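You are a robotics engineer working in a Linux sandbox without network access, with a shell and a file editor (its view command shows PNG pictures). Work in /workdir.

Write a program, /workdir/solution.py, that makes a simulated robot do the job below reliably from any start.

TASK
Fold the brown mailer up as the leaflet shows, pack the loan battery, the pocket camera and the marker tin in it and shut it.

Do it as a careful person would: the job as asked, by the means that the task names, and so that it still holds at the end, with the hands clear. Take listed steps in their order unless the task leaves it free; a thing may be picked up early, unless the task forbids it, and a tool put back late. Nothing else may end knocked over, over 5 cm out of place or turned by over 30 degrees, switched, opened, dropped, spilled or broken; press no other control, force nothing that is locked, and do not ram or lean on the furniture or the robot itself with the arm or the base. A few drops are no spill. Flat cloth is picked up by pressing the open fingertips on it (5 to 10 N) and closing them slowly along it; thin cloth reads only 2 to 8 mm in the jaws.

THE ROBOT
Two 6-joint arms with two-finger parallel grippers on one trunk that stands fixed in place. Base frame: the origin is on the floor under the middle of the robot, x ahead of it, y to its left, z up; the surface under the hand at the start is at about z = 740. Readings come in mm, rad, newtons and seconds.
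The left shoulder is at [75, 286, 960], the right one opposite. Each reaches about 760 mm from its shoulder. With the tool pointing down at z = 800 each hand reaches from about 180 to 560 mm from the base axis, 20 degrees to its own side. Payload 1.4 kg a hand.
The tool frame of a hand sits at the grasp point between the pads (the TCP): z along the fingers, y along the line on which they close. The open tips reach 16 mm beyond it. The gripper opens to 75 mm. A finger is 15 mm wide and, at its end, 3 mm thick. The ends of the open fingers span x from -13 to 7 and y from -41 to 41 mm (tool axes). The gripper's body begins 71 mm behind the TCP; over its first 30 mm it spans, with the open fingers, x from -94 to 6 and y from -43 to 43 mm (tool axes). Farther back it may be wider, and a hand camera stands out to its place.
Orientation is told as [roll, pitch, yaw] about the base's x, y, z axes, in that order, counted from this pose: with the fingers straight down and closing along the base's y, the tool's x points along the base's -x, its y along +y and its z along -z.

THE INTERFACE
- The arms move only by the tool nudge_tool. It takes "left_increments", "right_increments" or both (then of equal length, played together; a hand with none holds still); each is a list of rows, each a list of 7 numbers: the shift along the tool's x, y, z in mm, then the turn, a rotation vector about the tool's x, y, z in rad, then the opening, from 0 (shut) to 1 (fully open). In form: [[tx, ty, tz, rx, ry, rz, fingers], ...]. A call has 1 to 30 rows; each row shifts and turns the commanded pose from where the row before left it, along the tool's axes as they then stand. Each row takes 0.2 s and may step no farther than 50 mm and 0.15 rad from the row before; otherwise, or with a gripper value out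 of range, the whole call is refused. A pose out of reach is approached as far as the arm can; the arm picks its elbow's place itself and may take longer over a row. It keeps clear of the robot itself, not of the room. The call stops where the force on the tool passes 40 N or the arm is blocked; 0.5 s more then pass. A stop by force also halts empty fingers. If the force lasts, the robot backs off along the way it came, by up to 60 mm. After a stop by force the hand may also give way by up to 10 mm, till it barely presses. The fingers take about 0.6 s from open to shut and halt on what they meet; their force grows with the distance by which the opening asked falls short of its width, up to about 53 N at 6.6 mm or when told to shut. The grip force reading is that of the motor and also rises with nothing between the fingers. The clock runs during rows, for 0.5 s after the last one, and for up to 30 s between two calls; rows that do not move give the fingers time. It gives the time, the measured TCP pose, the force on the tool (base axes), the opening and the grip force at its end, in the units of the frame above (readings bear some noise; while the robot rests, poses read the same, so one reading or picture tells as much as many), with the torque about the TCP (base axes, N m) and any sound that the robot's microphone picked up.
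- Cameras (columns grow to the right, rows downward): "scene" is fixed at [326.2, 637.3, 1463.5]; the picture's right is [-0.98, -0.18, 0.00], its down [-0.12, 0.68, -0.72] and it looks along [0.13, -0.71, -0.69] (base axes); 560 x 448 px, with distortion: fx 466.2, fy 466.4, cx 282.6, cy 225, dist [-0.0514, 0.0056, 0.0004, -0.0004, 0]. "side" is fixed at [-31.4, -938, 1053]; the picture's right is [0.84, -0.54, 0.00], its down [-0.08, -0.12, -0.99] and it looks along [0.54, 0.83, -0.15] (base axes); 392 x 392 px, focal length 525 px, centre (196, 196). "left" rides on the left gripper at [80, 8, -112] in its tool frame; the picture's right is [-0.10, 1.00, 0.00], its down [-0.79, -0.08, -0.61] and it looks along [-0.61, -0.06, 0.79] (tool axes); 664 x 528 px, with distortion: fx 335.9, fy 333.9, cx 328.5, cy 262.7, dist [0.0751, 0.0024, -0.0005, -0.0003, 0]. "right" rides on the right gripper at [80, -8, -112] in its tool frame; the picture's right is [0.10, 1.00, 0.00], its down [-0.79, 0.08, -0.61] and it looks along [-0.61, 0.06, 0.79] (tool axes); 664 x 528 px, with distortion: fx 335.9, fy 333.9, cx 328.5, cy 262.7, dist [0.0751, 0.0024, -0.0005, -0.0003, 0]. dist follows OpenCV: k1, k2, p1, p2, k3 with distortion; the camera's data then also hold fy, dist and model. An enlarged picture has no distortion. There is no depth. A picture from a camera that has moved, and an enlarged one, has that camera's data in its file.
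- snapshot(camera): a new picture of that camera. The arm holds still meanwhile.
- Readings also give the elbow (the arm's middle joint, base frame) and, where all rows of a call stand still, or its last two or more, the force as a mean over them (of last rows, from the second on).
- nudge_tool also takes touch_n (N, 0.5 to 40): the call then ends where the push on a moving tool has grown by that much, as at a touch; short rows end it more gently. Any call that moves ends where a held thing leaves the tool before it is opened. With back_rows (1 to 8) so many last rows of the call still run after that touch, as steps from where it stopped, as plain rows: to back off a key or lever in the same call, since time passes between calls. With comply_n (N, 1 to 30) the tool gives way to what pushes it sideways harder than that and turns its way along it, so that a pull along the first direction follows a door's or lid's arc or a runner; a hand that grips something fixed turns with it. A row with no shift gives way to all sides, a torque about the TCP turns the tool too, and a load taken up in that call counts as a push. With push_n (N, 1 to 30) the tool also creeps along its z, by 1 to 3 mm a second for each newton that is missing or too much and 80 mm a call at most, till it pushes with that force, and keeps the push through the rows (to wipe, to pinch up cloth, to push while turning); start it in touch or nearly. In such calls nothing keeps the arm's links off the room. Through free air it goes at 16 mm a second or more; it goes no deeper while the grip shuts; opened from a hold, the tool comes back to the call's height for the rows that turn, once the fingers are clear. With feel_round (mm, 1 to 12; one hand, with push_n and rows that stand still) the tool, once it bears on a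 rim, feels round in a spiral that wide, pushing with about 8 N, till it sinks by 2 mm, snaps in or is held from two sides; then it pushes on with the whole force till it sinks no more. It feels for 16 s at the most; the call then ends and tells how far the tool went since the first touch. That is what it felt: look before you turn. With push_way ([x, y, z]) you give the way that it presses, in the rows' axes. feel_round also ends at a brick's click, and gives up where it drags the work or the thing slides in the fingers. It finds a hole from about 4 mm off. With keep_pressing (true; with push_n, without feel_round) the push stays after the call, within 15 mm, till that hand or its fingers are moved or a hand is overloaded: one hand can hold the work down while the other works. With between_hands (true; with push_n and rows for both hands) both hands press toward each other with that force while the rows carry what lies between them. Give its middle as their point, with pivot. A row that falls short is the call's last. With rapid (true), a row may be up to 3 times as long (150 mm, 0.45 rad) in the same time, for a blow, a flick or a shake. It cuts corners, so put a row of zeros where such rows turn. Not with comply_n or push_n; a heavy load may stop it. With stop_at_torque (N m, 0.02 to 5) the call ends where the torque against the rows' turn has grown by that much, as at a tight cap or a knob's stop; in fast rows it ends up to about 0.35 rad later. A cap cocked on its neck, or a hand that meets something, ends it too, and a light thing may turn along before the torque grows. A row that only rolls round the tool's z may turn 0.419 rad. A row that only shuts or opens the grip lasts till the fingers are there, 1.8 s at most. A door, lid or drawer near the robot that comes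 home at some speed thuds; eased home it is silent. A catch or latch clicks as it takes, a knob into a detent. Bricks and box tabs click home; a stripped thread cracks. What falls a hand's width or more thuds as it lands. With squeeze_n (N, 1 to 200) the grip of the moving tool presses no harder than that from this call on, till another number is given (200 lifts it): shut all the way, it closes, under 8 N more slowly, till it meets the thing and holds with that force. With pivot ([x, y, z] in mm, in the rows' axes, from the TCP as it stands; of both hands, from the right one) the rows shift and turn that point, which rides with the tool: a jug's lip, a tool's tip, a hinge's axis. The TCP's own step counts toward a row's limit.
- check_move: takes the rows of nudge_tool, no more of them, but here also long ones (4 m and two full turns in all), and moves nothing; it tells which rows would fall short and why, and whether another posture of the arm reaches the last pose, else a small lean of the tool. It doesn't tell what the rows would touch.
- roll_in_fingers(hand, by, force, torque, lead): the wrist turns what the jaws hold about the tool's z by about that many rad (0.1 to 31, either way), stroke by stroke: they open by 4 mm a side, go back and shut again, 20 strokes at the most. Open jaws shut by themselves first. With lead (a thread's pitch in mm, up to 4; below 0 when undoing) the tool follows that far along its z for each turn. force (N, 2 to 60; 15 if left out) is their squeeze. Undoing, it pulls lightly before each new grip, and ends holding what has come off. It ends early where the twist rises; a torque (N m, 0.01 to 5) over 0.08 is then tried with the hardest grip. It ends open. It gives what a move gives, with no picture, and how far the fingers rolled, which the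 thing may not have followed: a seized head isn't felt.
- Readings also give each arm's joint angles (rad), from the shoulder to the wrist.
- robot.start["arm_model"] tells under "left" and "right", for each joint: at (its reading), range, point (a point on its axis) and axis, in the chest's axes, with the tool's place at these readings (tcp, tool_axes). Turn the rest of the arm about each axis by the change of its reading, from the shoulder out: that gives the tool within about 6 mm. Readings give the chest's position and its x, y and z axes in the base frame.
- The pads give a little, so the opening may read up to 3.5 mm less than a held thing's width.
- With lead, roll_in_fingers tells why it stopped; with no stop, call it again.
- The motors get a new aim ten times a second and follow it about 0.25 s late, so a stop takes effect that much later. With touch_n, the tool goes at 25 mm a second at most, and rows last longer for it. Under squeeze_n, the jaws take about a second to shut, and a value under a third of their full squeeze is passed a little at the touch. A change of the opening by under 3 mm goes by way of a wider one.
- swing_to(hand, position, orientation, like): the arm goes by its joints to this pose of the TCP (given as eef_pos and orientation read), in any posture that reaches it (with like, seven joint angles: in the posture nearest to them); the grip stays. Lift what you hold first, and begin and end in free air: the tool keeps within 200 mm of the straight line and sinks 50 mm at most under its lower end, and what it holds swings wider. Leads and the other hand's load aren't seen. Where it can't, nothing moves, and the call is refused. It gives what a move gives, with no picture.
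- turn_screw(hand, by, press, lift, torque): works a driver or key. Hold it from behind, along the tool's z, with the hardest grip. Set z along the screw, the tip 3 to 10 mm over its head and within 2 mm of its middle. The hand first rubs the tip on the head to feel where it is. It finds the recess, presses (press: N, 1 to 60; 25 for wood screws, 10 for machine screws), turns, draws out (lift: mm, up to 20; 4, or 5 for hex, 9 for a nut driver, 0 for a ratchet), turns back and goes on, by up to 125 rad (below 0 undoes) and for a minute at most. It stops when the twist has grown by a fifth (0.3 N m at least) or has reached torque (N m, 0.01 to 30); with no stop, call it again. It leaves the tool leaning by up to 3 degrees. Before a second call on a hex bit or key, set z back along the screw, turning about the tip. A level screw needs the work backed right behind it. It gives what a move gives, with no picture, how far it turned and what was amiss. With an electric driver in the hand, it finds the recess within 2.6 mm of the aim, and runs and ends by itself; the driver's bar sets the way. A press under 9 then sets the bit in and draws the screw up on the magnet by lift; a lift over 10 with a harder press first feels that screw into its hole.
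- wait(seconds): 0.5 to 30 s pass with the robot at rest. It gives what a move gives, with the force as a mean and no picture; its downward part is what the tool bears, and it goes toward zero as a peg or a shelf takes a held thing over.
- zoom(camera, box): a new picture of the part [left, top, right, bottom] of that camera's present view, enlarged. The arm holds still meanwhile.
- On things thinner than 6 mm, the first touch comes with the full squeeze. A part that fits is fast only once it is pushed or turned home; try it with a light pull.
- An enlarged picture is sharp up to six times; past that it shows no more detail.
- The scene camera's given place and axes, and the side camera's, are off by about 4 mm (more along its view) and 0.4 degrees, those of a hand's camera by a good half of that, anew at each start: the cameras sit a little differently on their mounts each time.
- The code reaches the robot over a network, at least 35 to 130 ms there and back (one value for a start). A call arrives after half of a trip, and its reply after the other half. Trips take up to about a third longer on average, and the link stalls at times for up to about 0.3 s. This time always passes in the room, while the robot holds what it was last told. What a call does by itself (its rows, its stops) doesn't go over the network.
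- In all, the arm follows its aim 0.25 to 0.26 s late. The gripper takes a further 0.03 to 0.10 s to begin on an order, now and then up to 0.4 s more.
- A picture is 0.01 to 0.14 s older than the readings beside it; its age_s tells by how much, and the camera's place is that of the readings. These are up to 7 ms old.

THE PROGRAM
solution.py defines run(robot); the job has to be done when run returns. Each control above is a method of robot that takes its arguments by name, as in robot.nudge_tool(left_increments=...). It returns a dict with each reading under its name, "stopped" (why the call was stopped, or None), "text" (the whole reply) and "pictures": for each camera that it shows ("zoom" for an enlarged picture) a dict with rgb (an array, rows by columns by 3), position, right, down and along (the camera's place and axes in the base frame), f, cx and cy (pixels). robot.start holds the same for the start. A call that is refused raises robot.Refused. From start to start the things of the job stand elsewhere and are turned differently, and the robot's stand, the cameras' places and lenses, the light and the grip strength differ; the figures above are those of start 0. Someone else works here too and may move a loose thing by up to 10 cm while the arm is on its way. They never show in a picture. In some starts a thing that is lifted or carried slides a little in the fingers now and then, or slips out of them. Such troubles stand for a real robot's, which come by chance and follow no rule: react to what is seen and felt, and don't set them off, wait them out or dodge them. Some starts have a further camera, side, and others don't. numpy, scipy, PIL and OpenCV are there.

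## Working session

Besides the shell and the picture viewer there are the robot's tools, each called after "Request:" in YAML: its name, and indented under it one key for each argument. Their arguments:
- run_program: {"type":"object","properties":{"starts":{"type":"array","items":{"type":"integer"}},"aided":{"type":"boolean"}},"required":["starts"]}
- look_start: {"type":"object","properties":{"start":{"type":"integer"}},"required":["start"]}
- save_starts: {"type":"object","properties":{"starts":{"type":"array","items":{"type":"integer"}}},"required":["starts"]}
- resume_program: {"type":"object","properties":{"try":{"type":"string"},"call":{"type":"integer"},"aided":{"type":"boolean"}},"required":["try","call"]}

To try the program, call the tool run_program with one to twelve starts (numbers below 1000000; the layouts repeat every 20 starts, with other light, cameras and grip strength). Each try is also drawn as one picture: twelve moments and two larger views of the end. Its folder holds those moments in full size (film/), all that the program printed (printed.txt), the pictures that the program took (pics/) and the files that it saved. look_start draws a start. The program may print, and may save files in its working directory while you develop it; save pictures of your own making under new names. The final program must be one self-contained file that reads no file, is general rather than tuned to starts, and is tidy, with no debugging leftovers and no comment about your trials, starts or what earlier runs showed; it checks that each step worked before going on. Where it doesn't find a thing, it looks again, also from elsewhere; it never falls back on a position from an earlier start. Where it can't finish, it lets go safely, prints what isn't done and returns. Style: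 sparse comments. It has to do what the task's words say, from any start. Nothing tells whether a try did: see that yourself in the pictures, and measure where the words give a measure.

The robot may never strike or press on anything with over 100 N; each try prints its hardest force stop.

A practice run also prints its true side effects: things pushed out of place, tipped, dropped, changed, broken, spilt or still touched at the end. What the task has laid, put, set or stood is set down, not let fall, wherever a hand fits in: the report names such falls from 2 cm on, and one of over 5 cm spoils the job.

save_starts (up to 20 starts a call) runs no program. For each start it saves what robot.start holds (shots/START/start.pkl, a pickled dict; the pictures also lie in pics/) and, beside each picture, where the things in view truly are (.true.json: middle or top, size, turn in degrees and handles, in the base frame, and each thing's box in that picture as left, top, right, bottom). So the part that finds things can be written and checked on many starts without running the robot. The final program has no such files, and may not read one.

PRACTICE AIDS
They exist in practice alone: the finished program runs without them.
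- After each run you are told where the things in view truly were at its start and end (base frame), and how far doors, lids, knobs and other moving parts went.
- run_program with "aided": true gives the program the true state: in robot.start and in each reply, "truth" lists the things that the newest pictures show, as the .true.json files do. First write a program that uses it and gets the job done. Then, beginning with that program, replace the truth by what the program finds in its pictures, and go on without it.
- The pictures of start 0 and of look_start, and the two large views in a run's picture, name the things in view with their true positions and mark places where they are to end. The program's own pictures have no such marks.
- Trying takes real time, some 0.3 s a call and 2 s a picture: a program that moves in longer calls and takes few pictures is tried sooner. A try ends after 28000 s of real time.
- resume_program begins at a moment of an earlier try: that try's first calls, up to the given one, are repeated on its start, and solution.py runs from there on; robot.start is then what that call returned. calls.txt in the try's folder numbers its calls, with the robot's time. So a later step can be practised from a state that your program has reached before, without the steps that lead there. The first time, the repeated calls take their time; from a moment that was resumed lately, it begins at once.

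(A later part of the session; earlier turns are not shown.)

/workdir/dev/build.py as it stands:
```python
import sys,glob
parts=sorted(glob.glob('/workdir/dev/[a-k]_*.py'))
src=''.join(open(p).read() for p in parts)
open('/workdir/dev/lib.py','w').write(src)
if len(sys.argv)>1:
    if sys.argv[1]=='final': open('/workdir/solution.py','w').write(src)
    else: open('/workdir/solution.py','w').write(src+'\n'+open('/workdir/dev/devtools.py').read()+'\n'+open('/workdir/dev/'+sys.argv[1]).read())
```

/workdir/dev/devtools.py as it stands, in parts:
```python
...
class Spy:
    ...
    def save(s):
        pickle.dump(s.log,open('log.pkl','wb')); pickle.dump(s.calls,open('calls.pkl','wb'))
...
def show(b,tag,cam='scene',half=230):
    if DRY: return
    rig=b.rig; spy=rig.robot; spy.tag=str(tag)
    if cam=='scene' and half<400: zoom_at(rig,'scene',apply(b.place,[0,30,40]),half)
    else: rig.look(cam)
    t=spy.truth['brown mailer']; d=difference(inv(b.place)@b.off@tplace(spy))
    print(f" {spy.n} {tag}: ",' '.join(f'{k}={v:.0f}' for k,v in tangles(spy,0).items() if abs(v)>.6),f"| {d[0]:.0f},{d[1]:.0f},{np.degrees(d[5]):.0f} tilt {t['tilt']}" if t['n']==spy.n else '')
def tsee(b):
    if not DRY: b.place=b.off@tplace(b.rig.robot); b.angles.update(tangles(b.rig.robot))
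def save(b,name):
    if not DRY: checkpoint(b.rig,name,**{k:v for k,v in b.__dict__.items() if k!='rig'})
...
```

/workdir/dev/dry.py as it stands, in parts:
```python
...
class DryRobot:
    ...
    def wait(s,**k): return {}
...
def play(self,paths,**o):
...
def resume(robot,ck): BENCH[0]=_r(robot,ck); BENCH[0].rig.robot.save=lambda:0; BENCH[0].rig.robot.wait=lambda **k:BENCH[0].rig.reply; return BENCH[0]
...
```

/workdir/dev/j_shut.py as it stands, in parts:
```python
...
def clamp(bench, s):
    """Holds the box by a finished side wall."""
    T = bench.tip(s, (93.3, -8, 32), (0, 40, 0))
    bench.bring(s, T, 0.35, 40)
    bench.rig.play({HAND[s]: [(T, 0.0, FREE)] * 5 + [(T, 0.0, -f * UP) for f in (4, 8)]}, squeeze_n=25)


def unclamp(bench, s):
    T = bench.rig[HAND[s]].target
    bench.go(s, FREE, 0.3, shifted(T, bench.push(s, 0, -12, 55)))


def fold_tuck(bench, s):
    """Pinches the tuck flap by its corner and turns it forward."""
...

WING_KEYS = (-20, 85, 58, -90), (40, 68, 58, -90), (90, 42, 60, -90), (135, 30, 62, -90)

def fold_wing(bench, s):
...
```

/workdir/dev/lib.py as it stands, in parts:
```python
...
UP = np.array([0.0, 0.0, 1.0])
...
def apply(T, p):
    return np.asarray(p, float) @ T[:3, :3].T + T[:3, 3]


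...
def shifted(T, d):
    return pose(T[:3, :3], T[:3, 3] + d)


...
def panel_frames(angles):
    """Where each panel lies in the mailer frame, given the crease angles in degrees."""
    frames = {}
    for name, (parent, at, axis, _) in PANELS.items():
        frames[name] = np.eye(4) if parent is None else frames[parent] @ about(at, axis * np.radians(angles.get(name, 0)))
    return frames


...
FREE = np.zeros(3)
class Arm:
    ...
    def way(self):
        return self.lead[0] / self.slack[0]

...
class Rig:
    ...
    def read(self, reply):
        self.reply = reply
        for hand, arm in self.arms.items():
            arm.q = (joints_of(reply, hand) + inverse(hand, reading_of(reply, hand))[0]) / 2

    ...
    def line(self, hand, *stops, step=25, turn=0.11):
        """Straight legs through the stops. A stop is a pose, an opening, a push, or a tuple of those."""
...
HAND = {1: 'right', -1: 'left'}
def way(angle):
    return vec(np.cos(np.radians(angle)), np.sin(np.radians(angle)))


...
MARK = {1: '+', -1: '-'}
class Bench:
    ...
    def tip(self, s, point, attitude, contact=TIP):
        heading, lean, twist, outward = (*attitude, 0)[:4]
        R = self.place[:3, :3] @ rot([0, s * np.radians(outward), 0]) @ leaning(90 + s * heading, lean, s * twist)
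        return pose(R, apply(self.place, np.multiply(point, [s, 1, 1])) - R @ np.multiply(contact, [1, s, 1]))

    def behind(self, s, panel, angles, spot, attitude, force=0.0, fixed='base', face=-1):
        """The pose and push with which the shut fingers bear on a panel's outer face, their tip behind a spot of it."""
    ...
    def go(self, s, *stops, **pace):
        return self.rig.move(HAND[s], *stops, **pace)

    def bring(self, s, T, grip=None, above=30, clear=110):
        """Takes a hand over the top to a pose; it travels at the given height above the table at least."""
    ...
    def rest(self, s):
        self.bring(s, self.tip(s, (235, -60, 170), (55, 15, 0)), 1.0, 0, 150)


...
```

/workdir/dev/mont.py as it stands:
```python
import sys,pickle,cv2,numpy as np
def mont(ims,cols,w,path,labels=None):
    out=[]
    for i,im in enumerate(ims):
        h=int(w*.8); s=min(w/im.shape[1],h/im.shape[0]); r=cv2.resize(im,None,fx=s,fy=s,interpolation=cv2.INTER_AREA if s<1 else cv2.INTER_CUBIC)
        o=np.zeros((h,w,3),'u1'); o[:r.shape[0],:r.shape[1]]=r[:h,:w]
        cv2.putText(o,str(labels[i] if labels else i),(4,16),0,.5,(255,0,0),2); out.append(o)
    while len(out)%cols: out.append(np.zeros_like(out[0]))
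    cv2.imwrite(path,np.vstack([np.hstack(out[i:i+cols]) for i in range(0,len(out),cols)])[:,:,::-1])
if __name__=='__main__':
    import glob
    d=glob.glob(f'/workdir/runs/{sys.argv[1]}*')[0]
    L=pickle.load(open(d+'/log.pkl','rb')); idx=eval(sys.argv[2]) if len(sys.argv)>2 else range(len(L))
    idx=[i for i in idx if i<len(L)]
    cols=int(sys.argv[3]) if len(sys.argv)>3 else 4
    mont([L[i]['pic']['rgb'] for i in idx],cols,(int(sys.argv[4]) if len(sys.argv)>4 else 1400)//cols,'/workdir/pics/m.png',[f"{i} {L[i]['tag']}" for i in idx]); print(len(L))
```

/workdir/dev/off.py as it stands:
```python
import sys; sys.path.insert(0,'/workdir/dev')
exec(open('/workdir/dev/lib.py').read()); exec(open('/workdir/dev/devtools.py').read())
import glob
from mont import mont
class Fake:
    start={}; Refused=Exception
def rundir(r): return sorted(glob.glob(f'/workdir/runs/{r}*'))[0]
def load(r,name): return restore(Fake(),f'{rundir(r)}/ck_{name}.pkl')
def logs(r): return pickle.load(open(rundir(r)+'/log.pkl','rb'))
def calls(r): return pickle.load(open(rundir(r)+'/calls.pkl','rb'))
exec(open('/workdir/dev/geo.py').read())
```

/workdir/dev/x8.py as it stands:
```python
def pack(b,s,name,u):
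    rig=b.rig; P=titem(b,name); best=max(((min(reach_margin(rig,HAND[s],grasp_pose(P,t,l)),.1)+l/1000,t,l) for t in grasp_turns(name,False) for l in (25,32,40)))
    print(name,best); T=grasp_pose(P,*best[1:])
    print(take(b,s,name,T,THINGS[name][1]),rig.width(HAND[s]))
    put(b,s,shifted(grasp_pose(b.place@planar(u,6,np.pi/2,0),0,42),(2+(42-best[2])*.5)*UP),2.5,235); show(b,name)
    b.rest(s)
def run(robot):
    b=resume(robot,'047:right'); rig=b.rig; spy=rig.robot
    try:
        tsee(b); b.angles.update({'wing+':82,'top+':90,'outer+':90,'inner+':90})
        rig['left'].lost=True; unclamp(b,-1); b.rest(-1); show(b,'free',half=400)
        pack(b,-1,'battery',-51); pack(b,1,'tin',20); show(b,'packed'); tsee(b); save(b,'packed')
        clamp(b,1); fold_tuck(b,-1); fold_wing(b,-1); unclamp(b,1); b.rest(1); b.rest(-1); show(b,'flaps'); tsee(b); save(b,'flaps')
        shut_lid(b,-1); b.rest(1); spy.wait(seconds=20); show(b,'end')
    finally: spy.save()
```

```bash
cd /workdir/dev; head -20 ../runs/049_start7/printed.txt | cut -c1-260; python3 mont.py 049 "range(16)" 4 1600
```

```text
settle left True 14.854093413729535 3.5854339055803344
 248 free:  front ear+=89 back ear+=89 outer+=89 top+=88 inner+=91 wing+=80 front ear-=89 outer-=89 top-=89 inner-=90 wing-=1 | 3,4,0 tilt 0
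battery (0.14, 180, 40)
True 39.8
settle left False 6.21762703448325 1.3098907302289393
 260 battery:  front=85 back=84 lid=-1 wing+=80 front ear-=89 back ear-=89 outer-=89 top-=89 inner-=90 wing-=1 | -6,-1,-3 tilt 0
settle left False 3.764536378249436 1.5729831678566322
tin (0.14, 120, 40)
settle right False 4.857575062002534 1.5585212291578114
True 44.6
settle right False 3.1515164076767928 0.5268314061729763
 275 tin:  front=85 back=84 lid=-1 front ear+=89 back ear+=89 outer+=89 top+=88 inner+=91 wing+=80 top-=89 | -6,-1,-3 tilt 0
 277 packed:  front ear+=89 outer+=89 top+=88 inner+=91 wing+=80 front ear-=89 back ear-=89 outer-=89 top-=89 inner-=90 wing-=1 | -6,-1,-3 tilt 0
CK packed 277 t 549.5
 284 tuck pinched 1.2:  front=85 back=84 lid=1 tuck=-1 front ear+=89 back ear+=89 outer+=90 top+=89 inner+=91 wing+=80 wing-=1 | -1,1,0 tilt 0
 286 tuck over:  front=85 lid=-8 tuck=86 front ear+=89 back ear+=89 outer+=90 top+=89 inner+=91 wing+=80 top-=89 wing-=1 | -1,1,0 tilt 0
 290 tuck done:  front=85 back=84 lid=-1 tuck=48 front ear+=89 back ear+=89 outer+=90 top+=89 inner+=91 wing+=80 wing-=1 | -1,2,0 tilt 0
 295 wing over:  front ear+=90 back ear+=90 outer+=90 top+=90 inner+=91 wing+=80 back ear-=90 outer-=90 top-=89 inner-=90 wing-=67 | 2,5,-2 tilt 0
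 299 wing done:  front=85 front ear+=90 back ear+=90 outer+=90 top+=90 inner+=91 wing+=80 outer-=90 top-=89 inner-=90 wing-=37 | 2,2,0 tilt 0
 303 flaps:  front ear+=89 back ear+=90 outer+=90 top+=88 inner+=91 wing+=80 front ear-=89 outer-=90 top-=89 inner-=90 wing-=37 | 2,2,0 tilt 0
17
```

View /workdir/pics/m.png

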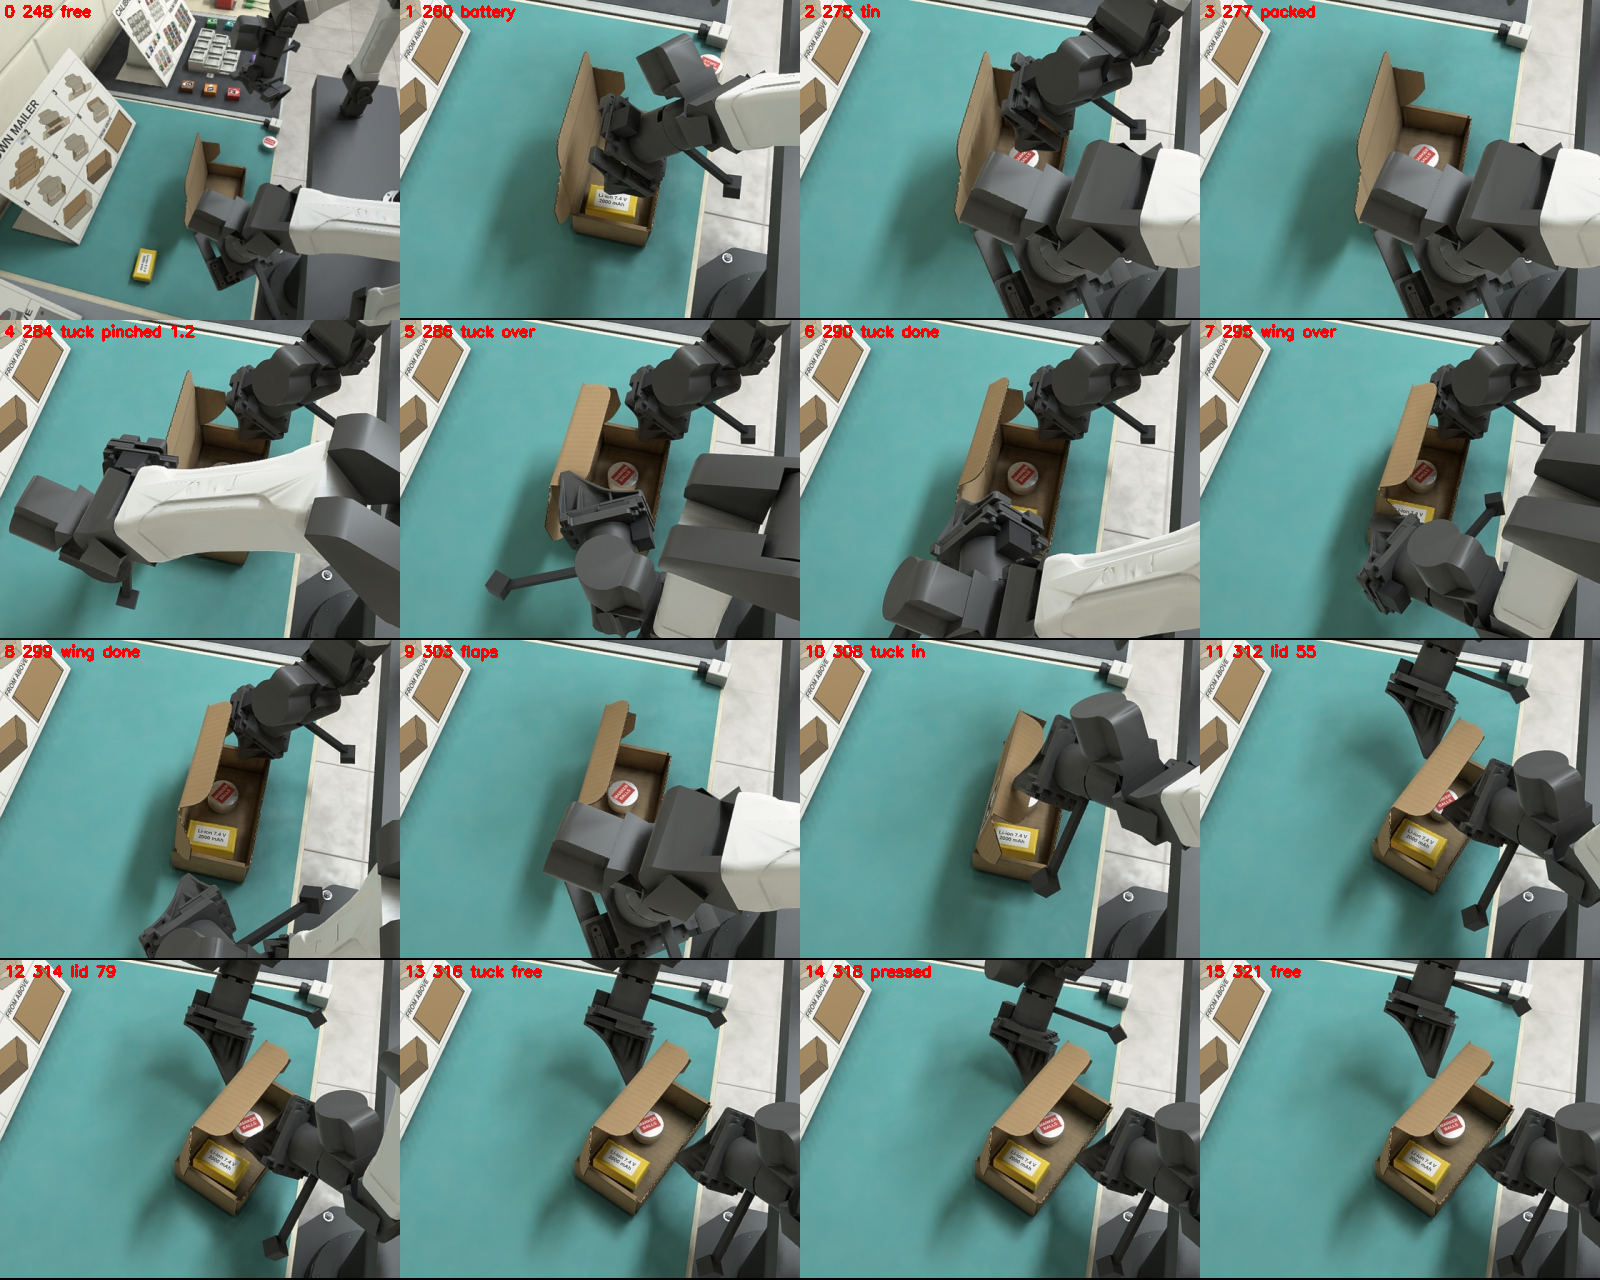

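```bash
cd /workdir/dev; cat geo.py; python3 - <<'E'
s=open('j_shut.py').read()
s=s[:s.index('WING_KEYS')]+'''def fold_wing(bench, s, lean=58):
    """The leading finger takes the wing round, the other passes behind the lid, and the jaws press the fold."""
    rig, hand = bench.rig, HAND[s]
    lid = panel_frames(bench.angles)['lid']

    def at(angle, radius, off, force=0.0, open_to=None):
        out, up = way(angle)
        point = apply(lid, [87.4 + radius * out + off * up, 143, radius * up - off * out])
        width = 0 if open_to is None else radius * up - off * out + open_to
        return (bench.tip(s, point, (90, lean, 0), (-2, width / 2 + 1.2, 15.6)), width / 75,
                bench.push(s, *(force * lid[:3, :3] @ [-up, 0, out])))
    bench.bring(s, shifted(at(-25, 33, 6)[0], bench.push(s, 40, 0, 0)), 0.0, 10)
    bench.go(s, at(-25, 33, 6), at(-5, 30, 4), step=12)
    bench.go(s, *[at(a, 29, 2, 1.6) for a in (10, 25, 40, 55)], step=6)
    show(bench, 'wing half')
    bench.go(s, *[at(a, 29, 2, 1.4, 14) for a in (70, 85, 100, 115, 130)], step=6)
    show(bench, 'wing over')
    shut = bench.tip(s, apply(lid, [62, 143, 4]), (90, lean, 0), (-2, 0, 15.6))
    rig.play({hand: rig.line(hand, at(140, 30, 2, 1.0, 9), (shut, 0.1, FREE), step=4) + [(shut, 0.0, FREE)] * 5}, squeeze_n=12)
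    show(bench, 'wing shut %.1f' % rig.width(hand))
    rig.robot.wait(seconds=2)
    bench.go(s, at(130, 30, 2, 0, 10), at(105, 36, 3, 0, 10), at(80, 40, 6, 0, 10), step=8)
    bench.go(s, shifted(rig[hand].target, bench.push(s, 45, 0, 15)))
    bench.angles['wing' + MARK[s]] = 90
    show(bench, 'wing done')


def shut_lid(bench, s):
    """One hand steers the tuck flap in behind the front wall while the other lowers the lid."""
    rig = bench.rig

    def on_tuck(lid, tuck, force, drag=0.0):
        angles = {**bench.angles, 'back': 90, 'lid': lid, 'tuck': tuck}
        T, push = bench.behind(s, 'tuck', angles, (18, 231), (45, np.interp(lid + tuck, (60, 170), (20, 56)), 45), force)
        return T, push + drag * (bench.place @ panel_frames(angles)['tuck'])[:3, 1]

    def on_lid(lid, force):
        return bench.behind(-s, 'lid', {**bench.angles, 'back': 90, 'lid': lid}, (22, 178), (85, np.interp(lid, (30, 80), (62, 48)), -90), force)
    bench.bring(s, on_tuck(-4, 35, 0)[0], 0.0, 20, 225)
    bench.go(s, *[on_tuck(*k) for k in ((-4, 50, 0.6), (0, 65, 1.6), (6, 76, 2, 0.3), (14, 80, 2.2, 0.6), (22, 82, 2.2, 0.6))], step=5)
    show(bench, 'lid 22')
    bench.go(s, *[on_tuck(a, 84, 2.0, 0.6) for a in (28, 34, 40)], step=5)
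    show(bench, 'lid 40')
    bench.bring(-s, on_lid(25, 0)[0], 0.0, 25, 190)
    bench.go(-s, on_lid(40, 0.6), step=8)
    show(bench, 'both on')
    for keys in (((42, 92), (45, 100), (48, 108), (52, 112), (56, 112)), ((60, 112), (64, 111), (68, 110), (71, 108), (74, 106))):
        rows = [(on_tuck(a, t, 1.8), on_lid(a, 1.2)) for a, t in keys]
        rig.play({HAND[s]: rig.line(HAND[s], *[r[0] for r in rows], step=20), HAND[-s]: rig.line(HAND[-s], *[r[1] for r in rows], step=20)})
        show(bench, 'lid %d' % keys[-1][0])
    bench.go(s, FREE, shifted(rig[HAND[s]].target, bench.push(s, 20, -30, 25)))
    show(bench, 'tuck free')
    bench.go(-s, *[on_lid(a, f) for a, f in ((80, 2), (86, 3), (90, 4), (92, 7))], step=3)
    show(bench, 'pressed')
    rig.robot.wait(seconds=15)
    bench.go(-s, FREE, shifted(rig[HAND[-s]].target, 40 * UP))
    show(bench, 'free')
'''
open('j_shut.py','w').write(s)
open('x8.py','w').write('''def run(robot):
    b=resume(robot,'049:packed'); rig=b.rig; spy=rig.robot
    try:
        b.angles.update(back=86,lid=0)
        clamp(b,1); fold_wing(b,-1); unclamp(b,1); b.rest(1); show(b,'w'); tsee(b)
        clamp(b,-1); fold_wing(b,1); fold_tuck(b,1); unclamp(b,-1); b.rest(1); b.rest(-1); show(b,'flaps'); tsee(b); save(b,'flaps')
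        shut_lid(b,-1); b.rest(1); b.rest(-1); spy.wait(seconds=20); show(b,'end')
    finally: spy.save()
''')
E
python3 build.py x8.py; python3 dry.py x8.py 6 "[4,6,7,8,9,10,36,37,38,41,42,43]" 2>&1 | tail -40
```

```text
from scipy.spatial import ConvexHull, cKDTree
def _hull(P,step):
    P=np.array(P,float); h=ConvexHull(P); out=[P[h.vertices]]
    for s in h.simplices:
        a,b,c=P[s]; n=int(max(np.linalg.norm(a-b),np.linalg.norm(a-c),np.linalg.norm(b-c))/step*1.5)+1
        out.append([a+(b-a)*i/n+(c-a)*j/n for i in range(n+1) for j in range(n+1-i)])
    S=np.vstack(out); _,i=np.unique(np.round(S/step),axis=0,return_index=True)
    return P,h.simplices,np.vstack([P[h.vertices],S[i]])
def _box(x,y,z): return [(a,b,c) for a in x for b in y for c in z]
def _cyl(a,b,r):
    a,b=np.array(a,float),np.array(b,float); R=tool_axes(b-a,[.3,.5,.8]); t=np.arange(10)*np.pi/5
    ring=np.c_[np.cos(t),np.sin(t),0*t]@R.T*r; return np.vstack([a+ring,b+ring])
_S=[(15.6,-6,2.4),(12,-10,3.8),(-10,-32,7.7),(-40,-62,20),(-58,-90,30),(-68,-90,30)]
FING=[_hull(_box((a[1],6),(0,a[2]),(a[0],))+_box((b[1],6),(0,b[2]),(b[0],)),st) for a,b,st in zip(_S,_S[1:],(2,4,6,8,10))]
TOOLP={'body':_hull(_box((-94,6),(-43,43),(-71,-86)),10),'body2':_hull(_box((-85,-10),(-30,30),(-86,-105)),12),'motor':_hull(_cyl((-44,0,-86),(-44,0,-200),30),12),
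 'stick':_hull(_box((-20,80),(-8,8),(-115,-126)),10),'cam':_hull(_box((68,106),(-24,24),(-102,-138)),10)}
LINKS={(3,'j5'):_hull(_cyl((30,0,-74),(92,0,-74),32),14),(3,'j4'):_hull(_cyl((0,-40,0),(0,40,0),34),14),(3,'l4'):_hull(_box((0,50),(-28,28),(-70,10)),14),
 (2,'fore'):_hull(_cyl((0,0,55),(245,0,60),38),18),(1,'upper'):_hull(_cyl((0,0,0),(0,0,280),45),22)}
def bodies(hand,T,grip):
    q,m=inverse(hand,T); F=chain(hand,q); out=[]
    for s in (1,-1):
        M=T@pose(np.diag([1.,s,1]),[0,s*37.5*grip,0])
        out+=[('finger' if i>1 else 'tip',M,h) for i,h in enumerate(FING)]
    out+=[(k,T,h) for k,h in TOOLP.items()]+[(k,F[i],h) for (i,k),h in LINKS.items()]
    return out,m
def cloud(hand,T,grip):
    b,m=bodies(hand,T,grip)
    return np.vstack([apply(M,h[2]) for _,M,h in b]),np.concatenate([[k]*len(h[2]) for k,_,h in b]),m
def panel_dist(P,outline):
    a=outline; d=np.roll(outline,-1,0)-a
    t=np.clip(((P[:,None,:2]-a)*d).sum(2)/(d*d).sum(1),0,1); e=np.linalg.norm(P[:,None,:2]-a-t[...,None]*d,axis=2).min(1)
    return np.hypot(np.where(inside(outline,P),0,e),P[:,2]-CARD/2)-CARD/2
def clear(hands,B=None,ang={},edge=None,lim=12):
    """hands: {hand:(T,grip)} -> text of near things"""
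    C={h:cloud(h,*x) for h,x in hands.items()}; out={}
    for h,(P,k,m) in C.items():
        out[h[0]+':reach']=(m*100,'')
        nt=k!='tip'; i=P[nt,2].argmin(); out[h[0]+':table']=(P[nt,2][i]-TABLE,k[nt][i])
        nu=k!='upper'; d=np.linalg.norm(np.maximum(np.abs(P[nu]-[0,0,830])-[165,430,30],0),axis=1); out[h[0]+':shelf']=(d.min(),k[nu][d.argmin()])
        if edge is not None:
            d=((edge+440+(P[:,2]-TABLE)*.45)-P[:,0])*.9; out[h[0]+':leaflet']=(d.min(),k[d.argmin()])
        if B is not None:
            near=P[:,2]<TABLE+260; Q=apply(inv(B),P[near])
            for n,F in panel_frames(ang).items():
                L=apply(inv(F),Q); ok=abs(L[:,2])<lim+2
                if ok.any(): d=panel_dist(L[ok],PANELS[n][3]); out[h[0]+':'+n]=(d.min(),k[near][ok][d.argmin()])
    if len(C)==2:
        (P,k,_),(Q,l,_)=C.values(); d,j=cKDTree(P).query(Q,distance_upper_bound=60); i=d.argmin()
        if d[i]<60: out['arms']=(d[i]-3,k[j[i]]+'/'+l[i])
    return {n:x for n,x in out.items() if x[0]<lim}
def ctext(c): return ' '.join(f'{n}={d:.0f}({k})' for n,(d,k) in c.items())
def draw(hands,B=None,ang={},eye=(-1,.6,.9),at=None,size=420,span=520,label=''):
    R=tool_axes(-np.array(eye,float),np.cross(-np.array(eye,float),UP)); at=B[:3,3]+[0,0,70] if at is None else at; faces=[]
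    def add(P,col):
        n=np.cross(P[1]-P[0],P[2]-P[0]); n/=np.linalg.norm(n)+1e-9; Q=(P-at)@R
        faces.append((Q,np.array(col)*(.55+.45*abs(n@unit([.3,.5,.8])))))
    for h,(T,g) in hands.items():
        for k,M,(P,S,_) in bodies(h,T,g)[0]:
            P=apply(M,P)
            for s in S: add(P[s],(120,120,200) if h=='left' else (200,110,110))
    polys=[]
    if B is not None:
        for n,F in panel_frames(ang).items():
            o=PANELS[n][3]; P=apply(B@F,np.c_[o,0*o[:,0]+.8]); add(P[[0,len(P)//3,2*len(P)//3]+[]],(215,175,120)); faces[-1]=((P-at)@R,faces[-1][1]); polys.append(len(faces)-1)
    im=np.full((size,size,3),(90,140,135),'u1'); zb=np.full((size,size),1e9); yy,xx=np.mgrid[:size,:size]
    for i,(Q,col) in enumerate(faces):
        uv=Q[:,:2]*size/span+size/2; lo=np.clip(uv.min(0).astype(int),0,size); hi=np.clip(uv.max(0).astype(int)+2,0,size)
        if (hi<=lo).any(): continue
        m=np.zeros((hi[1]-lo[1],hi[0]-lo[0]),'u1'); pts=np.int32(uv-lo); cv2.fillPoly(m,[pts],1)
        if i in polys: cv2.polylines(m,[pts],True,2)
        c=np.linalg.lstsq(np.c_[uv,np.ones(len(uv))],Q[:,2],rcond=None)[0]; sl=np.s_[lo[1]:hi[1],lo[0]:hi[0]]
        z=np.clip(c[0]*xx[sl]+c[1]*yy[sl]+c[2],Q[:,2].min(),Q[:,2].max())-(m==2); ok=(m>0)&(z<zb[sl]); zb[sl][ok]=z[ok]; im[sl][ok]=col; im[sl][ok&(m==2)]=(60,40,20)
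    cv2.putText(im,label,(4,14),0,.45,(255,255,0),1); return im
def sheet(ims,cols,path='/workdir/pics/m.png'):
    ims=list(ims)
    while len(ims)%cols: ims.append(np.zeros_like(ims[0]))
    cv2.imwrite(path,np.vstack([np.hstack(ims[i:i+cols]) for i in range(0,len(ims),cols)])[:,:,::-1])
5 fold_wing 6 l:wing-=1(finger@4)
6 fold_wing 8 l:wing-=1(finger@4)
7 fold_wing 11 l:wing-=-1(finger@0)
8 fold_wing 8 l:tuck=-1(finger@4) l:wing-=-1(finger@4)
9 fold_wing 7 l:lid=-0(finger@0) l:tuck=-1(finger@0) l:wing-=-0(finger@0)
15 clamp 7 l:wing-=6(finger@0)
20 fold_wing 11 r:wing+=-1(finger@10)
21 fold_wing 8 r:tuck=-1(finger@4) r:wing+=-1(finger@2)
22 fold_wing 7 r:lid=-0(finger@0) r:tuck=-1(finger@0) r:wing+=-1(finger@0)
30 unclamp 6 l:wing-=6(finger@0)
37 bring<shut_lid 17 r:lid=3(finger@16) r:tuck=-1(finger@16)
38 bring<shut_lid 3 r:lid=-1(finger@2) r:tuck=-1(finger@0) r:wing+=-1(finger@2)
39 shut_lid 3 r:lid=-1(finger@2) r:tuck=-1(finger@2) r:wing+=-1(finger@2)
40 shut_lid 5 r:lid=-1(finger@2) r:tuck=-1(finger@0) r:wing+=-1(finger@0)
41 shut_lid 5 r:lid=-0(finger@0) r:tuck=-1(finger@0) r:wing+=-1(finger@4)
43 shut_lid 9 r:lid=-1(finger@2) r:tuck=-1(body@0) r:wing+=-1(finger@6)
44 shut_lid 4 r:lid=-1(finger@3) r:tuck=-1(finger@3) r:wing+=-1(finger@3)
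45 bring<rest 14 r:lid=-1(finger@0) r:tuck=-1(finger@0) r:wing+=-1(finger@0)
47 calls 105.80000000000001 s
```

View /workdir/pics/m.png

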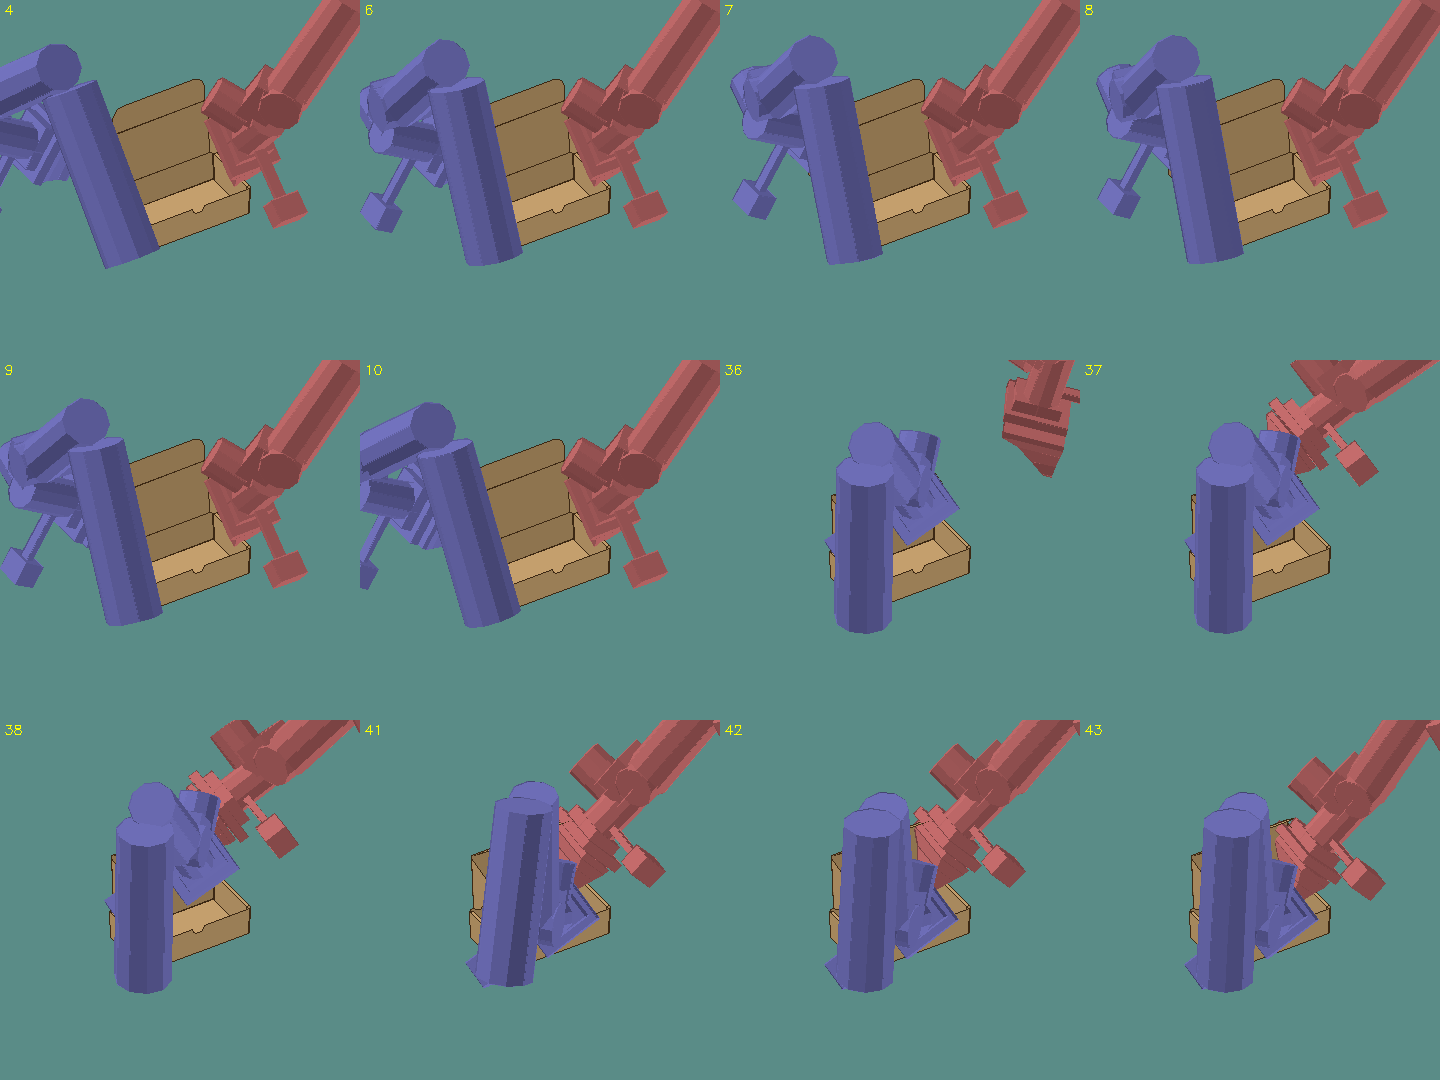

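```bash
cd /workdir/dev; sed -i 's/def fold_wing(bench, s, lean=58)/def fold_wing(bench, s, lean=66)/' j_shut.py; python3 build.py x8.py; python3 dry.py x8.py 6 2>&1 | grep -E "reach|table|arms|shelf"
```

```text
(no output)
```

Request:
resume_program:
  try: "049_start7"
  call: 277
  aided: true

```text
start 7: the program ran to its end; ended at 722 s after 81 calls; force stops 0; side effects: none; picture: runs/050_start7/film.png
truly, at the start (base frame, mm): brown mailer middle [395.0, -2.0, 741.0], turned -111.0 degrees; loan battery middle [515.0, 233.0, 753.0], turned 94.0 degrees; brown mailer inside top [398.0, -3.0, 742.0], turned -111.0 degrees; pocket camera middle [550.0, -244.0, 754.0], turned 24.0 degrees; marker tin middle [474.0, -214.0, 752.0], turned -76.0 degrees; marker block middle [359.0, -495.0, 752.0], turned 82.0 degrees; brown mailer front wall middle [323.0, 26.0, 741.0], turned to 0.0 degrees (shut 90.0, open 0.0); brown mailer left front ear middle [366.0, 133.0, 741.0], turned to -0.0 degrees (shut 90.0, open 0.0); marker block middle [359.0, -595.0, 752.0], turned 6.0 degrees; brown mailer right front ear middle [283.0, -82.0, 741.0], turned to -0.0 degrees (shut 90.0, open 0.0); marker block middle [414.0, -395.0, 752.0], turned 96.0 degrees; brown mailer left outer wall middle [439.0, 112.0, 741.0], turned to -0.0 degrees (shut 90.0, open 0.0); brown mailer left wall top middle [449.0, 138.0, 741.0], turned to -0.0 degrees (shut 90.0, open 0.0); brown mailer left inner wall middle [459.0, 164.0, 741.0], turned to 0.0 degrees (shut 90.0, open 0.0); marker block middle [359.0, -695.0, 752.0], turned -6.0 degrees; brown mailer right outer wall middle [350.0, -115.0, 741.0], turned to -0.0 degrees (shut 90.0, open 0.0)
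truly, at the end (base frame, mm): brown mailer middle [392.0, 31.0, 741.0], turned -93.0 degrees; loan battery middle [402.0, 73.0, 755.0], turned 179.0 degrees; pocket camera middle [270.0, -287.0, 754.0], turned 81.0 degrees; marker tin middle [394.0, 2.0, 754.0], turned -119.0 degrees; brown mailer left lid wing middle [405.0, 137.0, 824.0], turned to -5.6 degrees (shut 90.0, open 0.0); brown mailer right lid wing middle [384.0, -54.0, 806.0], turned to 99.0 degrees (shut 90.0, open 0.0); brown mailer right wall top middle [387.0, -63.0, 793.0], turned to 88.0 degrees (shut 90.0, open 0.0); brown mailer right front ear middle [356.0, -62.0, 767.0], turned to 89.4 degrees (shut 90.0, open 0.0); brown mailer right outer wall middle [387.0, -65.0, 767.0], turned to 89.5 degrees (shut 90.0, open 0.0); brown mailer left wall top middle [396.0, 124.0, 793.0], turned to 95.3 degrees (shut 90.0, open 0.0); brown mailer right inner wall middle [387.0, -60.0, 768.0], turned to 91.2 degrees (shut 90.0, open 0.0); brown mailer left front ear middle [365.0, 126.0, 767.0], turned to 89.4 degrees (shut 90.0, open 0.0); brown mailer right back ear middle [416.0, -64.0, 765.0], turned to 89.5 degrees (shut 90.0, open 0.0); brown mailer left outer wall middle [396.0, 126.0, 767.0], turned to 89.5 degrees (shut 90.0, open 0.0); brown mailer left inner wall middle [396.0, 121.0, 767.0], turned to 83.9 degrees (shut 90.0, open 0.0); brown mailer tuck flap middle [336.0, 33.0, 851.0], turned to 30.8 degrees (shut 90.0, open 0.0)
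truly, parts that move: brown mailer front wall turns from 90 (shut) to 0 (open) degrees: 0 at the start, 0 to 85 on the way, 85 at the end; brown mailer left front ear turns from 90 (shut) to 0 (open) degrees: -0 at the start, -0 to 89.5 on the way, 89.4 at the end; brown mailer right front ear turns from 90 (shut) to 0 (open) degrees: -0 at the start, -0 to 89.5 on the way, 89.4 at the end; brown mailer left outer wall turns from 90 (shut) to 0 (open) degrees: -0 at the start, -0 to 89.9 on the way, 89.5 at the end; brown mailer left wall top turns from 90 (shut) to 0 (open) degrees: -0 at the start, -0 to 95.3 on the way, 95.3 at the end; brown mailer left inner wall turns from 90 (shut) to 0 (open) degrees: 0 at the start, 0 to 91.8 on the way, 83.9 at the end; brown mailer right outer wall turns from 90 (shut) to 0 (open) degrees: -0 at the start, -0 to 89.8 on the way, 89.5 at the end; brown mailer left back ear turns from 90 (shut) to 0 (open) degrees: 89.5 at the start, 89.4 to 89.5 on the way, 89.5 at the end
 inner+=91 wing+=80 front ear-=89 back ear-=90 outer-=90 top-=89 inner-=92 wing-=8 | -1,1,-1 tilt 0
 310 wing over:  lid=-2 back ear+=89 outer+=90 top+=88 inner+=91 wing+=135 front ear-=89 back ear-=90 outer-=90 top-=89 inner-=92 | -1,1,-1 tilt 0
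 312 wing shut 4.7:  back ear+=89 outer+=90 top+=88 inner+=91 wing+=172 front ear-=90 back ear-=90 outer-=90 top-=89 inner-=92 | -2,0,-1 tilt 0
 316 wing done:  front=85 back ear+=89 outer+=90 top+=88 wing+=99 front ear-=90 back ear-=90 outer-=90 top-=89 inner-=92 wing-=8 | -2,1,-1 tilt 0
 320 tuck pinched 1.4:  front=85 back=91 wing+=99 front ear-=90 back ear-=90 outer-=90 top-=89 inner-=92 wing-=8 | -2,1,-1 tilt 0
 322 tuck over:  front=85 lid=-5 tuck=86 top+=88 wing+=99 front ear-=90 back ear-=90 outer-=90 top-=89 inner-=92 wing-=8 | -2,1,-1 tilt 0
 326 tuck done:  front=85 back=88 tuck=47 wing+=99 front ear-=90 back ear-=90 outer-=90 top-=89 inner-=92 wing-=8 | -2,1,-1 tilt 0
settle left False 3.396251899088007 1.0710545442694692
 331 flaps:  front ear+=89 outer+=89 top+=88 inner+=91 wing+=99 front ear-=89 back ear-=89 outer-=89 top-=88 inner-=91 wing-=8 | -2,1,-1 tilt 0
CK flaps 331 t 651.6
settle left False 2.9435925339910938 0.557379929726351
 336 lid 22:  front=85 back=92 lid=26 tuck=74 wing+=99 front ear-=89 back ear-=90 outer-=90 top-=88 inner-=91 wing-=8 | 0,0,0 tilt 0
 338 lid 40:  front=85 back=92 lid=45 tuck=76 wing+=99 front ear-=89 back ear-=90 outer-=90 top-=88 inner-=91 wing-=7 | 0,1,0 tilt 0
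 342 both on:  front=85 back=92 lid=45 tuck=75 back ear+=90 outer+=90 top+=88 inner+=91 wing+=99 top-=88 wing-=7 | 0,1,0 tilt 0
 344 lid 56:  front=85 lid=63 tuck=69 front ear+=89 outer+=90 top+=88 inner+=91 wing+=99 front ear-=89 top-=93 wing-=-3 | 6,22,-4 tilt 0
 346 lid 74:  front=85 lid=78 tuck=64 front ear+=89 outer+=90 top+=88 inner+=91 wing+=99 front ear-=89 top-=93 inner-=86 | 7,24,-4 tilt 0
 348 tuck free:  front=85 back=92 lid=78 tuck=50 front ear+=89 back ear+=90 outer+=90 top+=88 inner+=91 wing+=99 front ear-=89 | 7,24,-4 tilt 0
 350 pressed:  front=85 back=92 lid=87 tuck=20 front ear+=89 back ear+=90 outer+=90 top+=88 inner+=91 wing+=99 front ear-=89 | 7,24,-4 tilt 0
 353 free:  front=85 back=92 lid=65 tuck=30 front ear+=89 outer+=90 top+=88 inner+=91 wing+=99 front ear-=89 top-=95 | 7,24,-4 tilt 0
settle left False 2.9307055010927314 0.46403652514859034
 358 end:  front ear+=89 back ear+=90 outer+=90 top+=88 inner+=91 wing+=99 front ear-=89 outer-=90 top-=95 inner-=84 wing-=-6 | 7,24,-4 tilt 0
```

```bash
cd /workdir/dev; head -12 ../runs/050_start7/printed.txt | cut -c1-230; python3 mont.py 050 "[0,1,2,3,4,6,7,8,13,14,15,16,17,18,20,21]" 4 1600
```

```text
settle left False 5.408525333256597 0.6727244612052863
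settle left False 2.8511190667911124 0.3190310018734885
settle left False 3.183659688102915 0.6004699916646736
 288 wing half:  front ear+=90 back ear+=90 outer+=90 top+=89 inner+=92 wing+=80 back ear-=90 outer-=90 top-=89 inner-=90 wing-=20 | -2,1,0 tilt 0
 290 wing over:  lid=8 front ear+=89 back ear+=90 outer+=90 top+=89 inner+=92 wing+=80 back ear-=90 top-=89 inner-=90 wing-=17 | -2,0,1 tilt 0
 292 wing shut 0.0:  lid=4 front ear+=89 back ear+=90 outer+=90 top+=89 inner+=92 wing+=80 back ear-=90 top-=89 inner-=90 wing-=17 | -2,0,1 tilt 0
 296 wing done:  front=85 front ear+=89 back ear+=90 outer+=90 top+=89 inner+=91 wing+=80 back ear-=90 outer-=90 top-=89 wing-=7 | -5,-6,3 tilt 0
 299 w:  front=85 back=92 lid=1 wing+=80 front ear-=89 back ear-=90 outer-=90 top-=89 inner-=90 wing-=7 | -5,-4,2 tilt 0
settle left False 5.2844373144454115 1.0793031328267322
 308 wing half:  back ear+=89 outer+=90 top+=88 inner+=91 wing+=80 front ear-=89 back ear-=90 outer-=90 top-=89 inner-=92 wing-=8 | -1,1,-1 tilt 0
 310 wing over:  lid=-2 back ear+=89 outer+=90 top+=88 inner+=91 wing+=135 front ear-=89 back ear-=90 outer-=90 top-=89 inner-=92 | -1,1,-1 tilt 0
 312 wing shut 4.7:  back ear+=89 outer+=90 top+=88 inner+=91 wing+=172 front ear-=90 back ear-=90 outer-=90 top-=89 inner-=92 | -2,0,-1 tilt 0
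22
```

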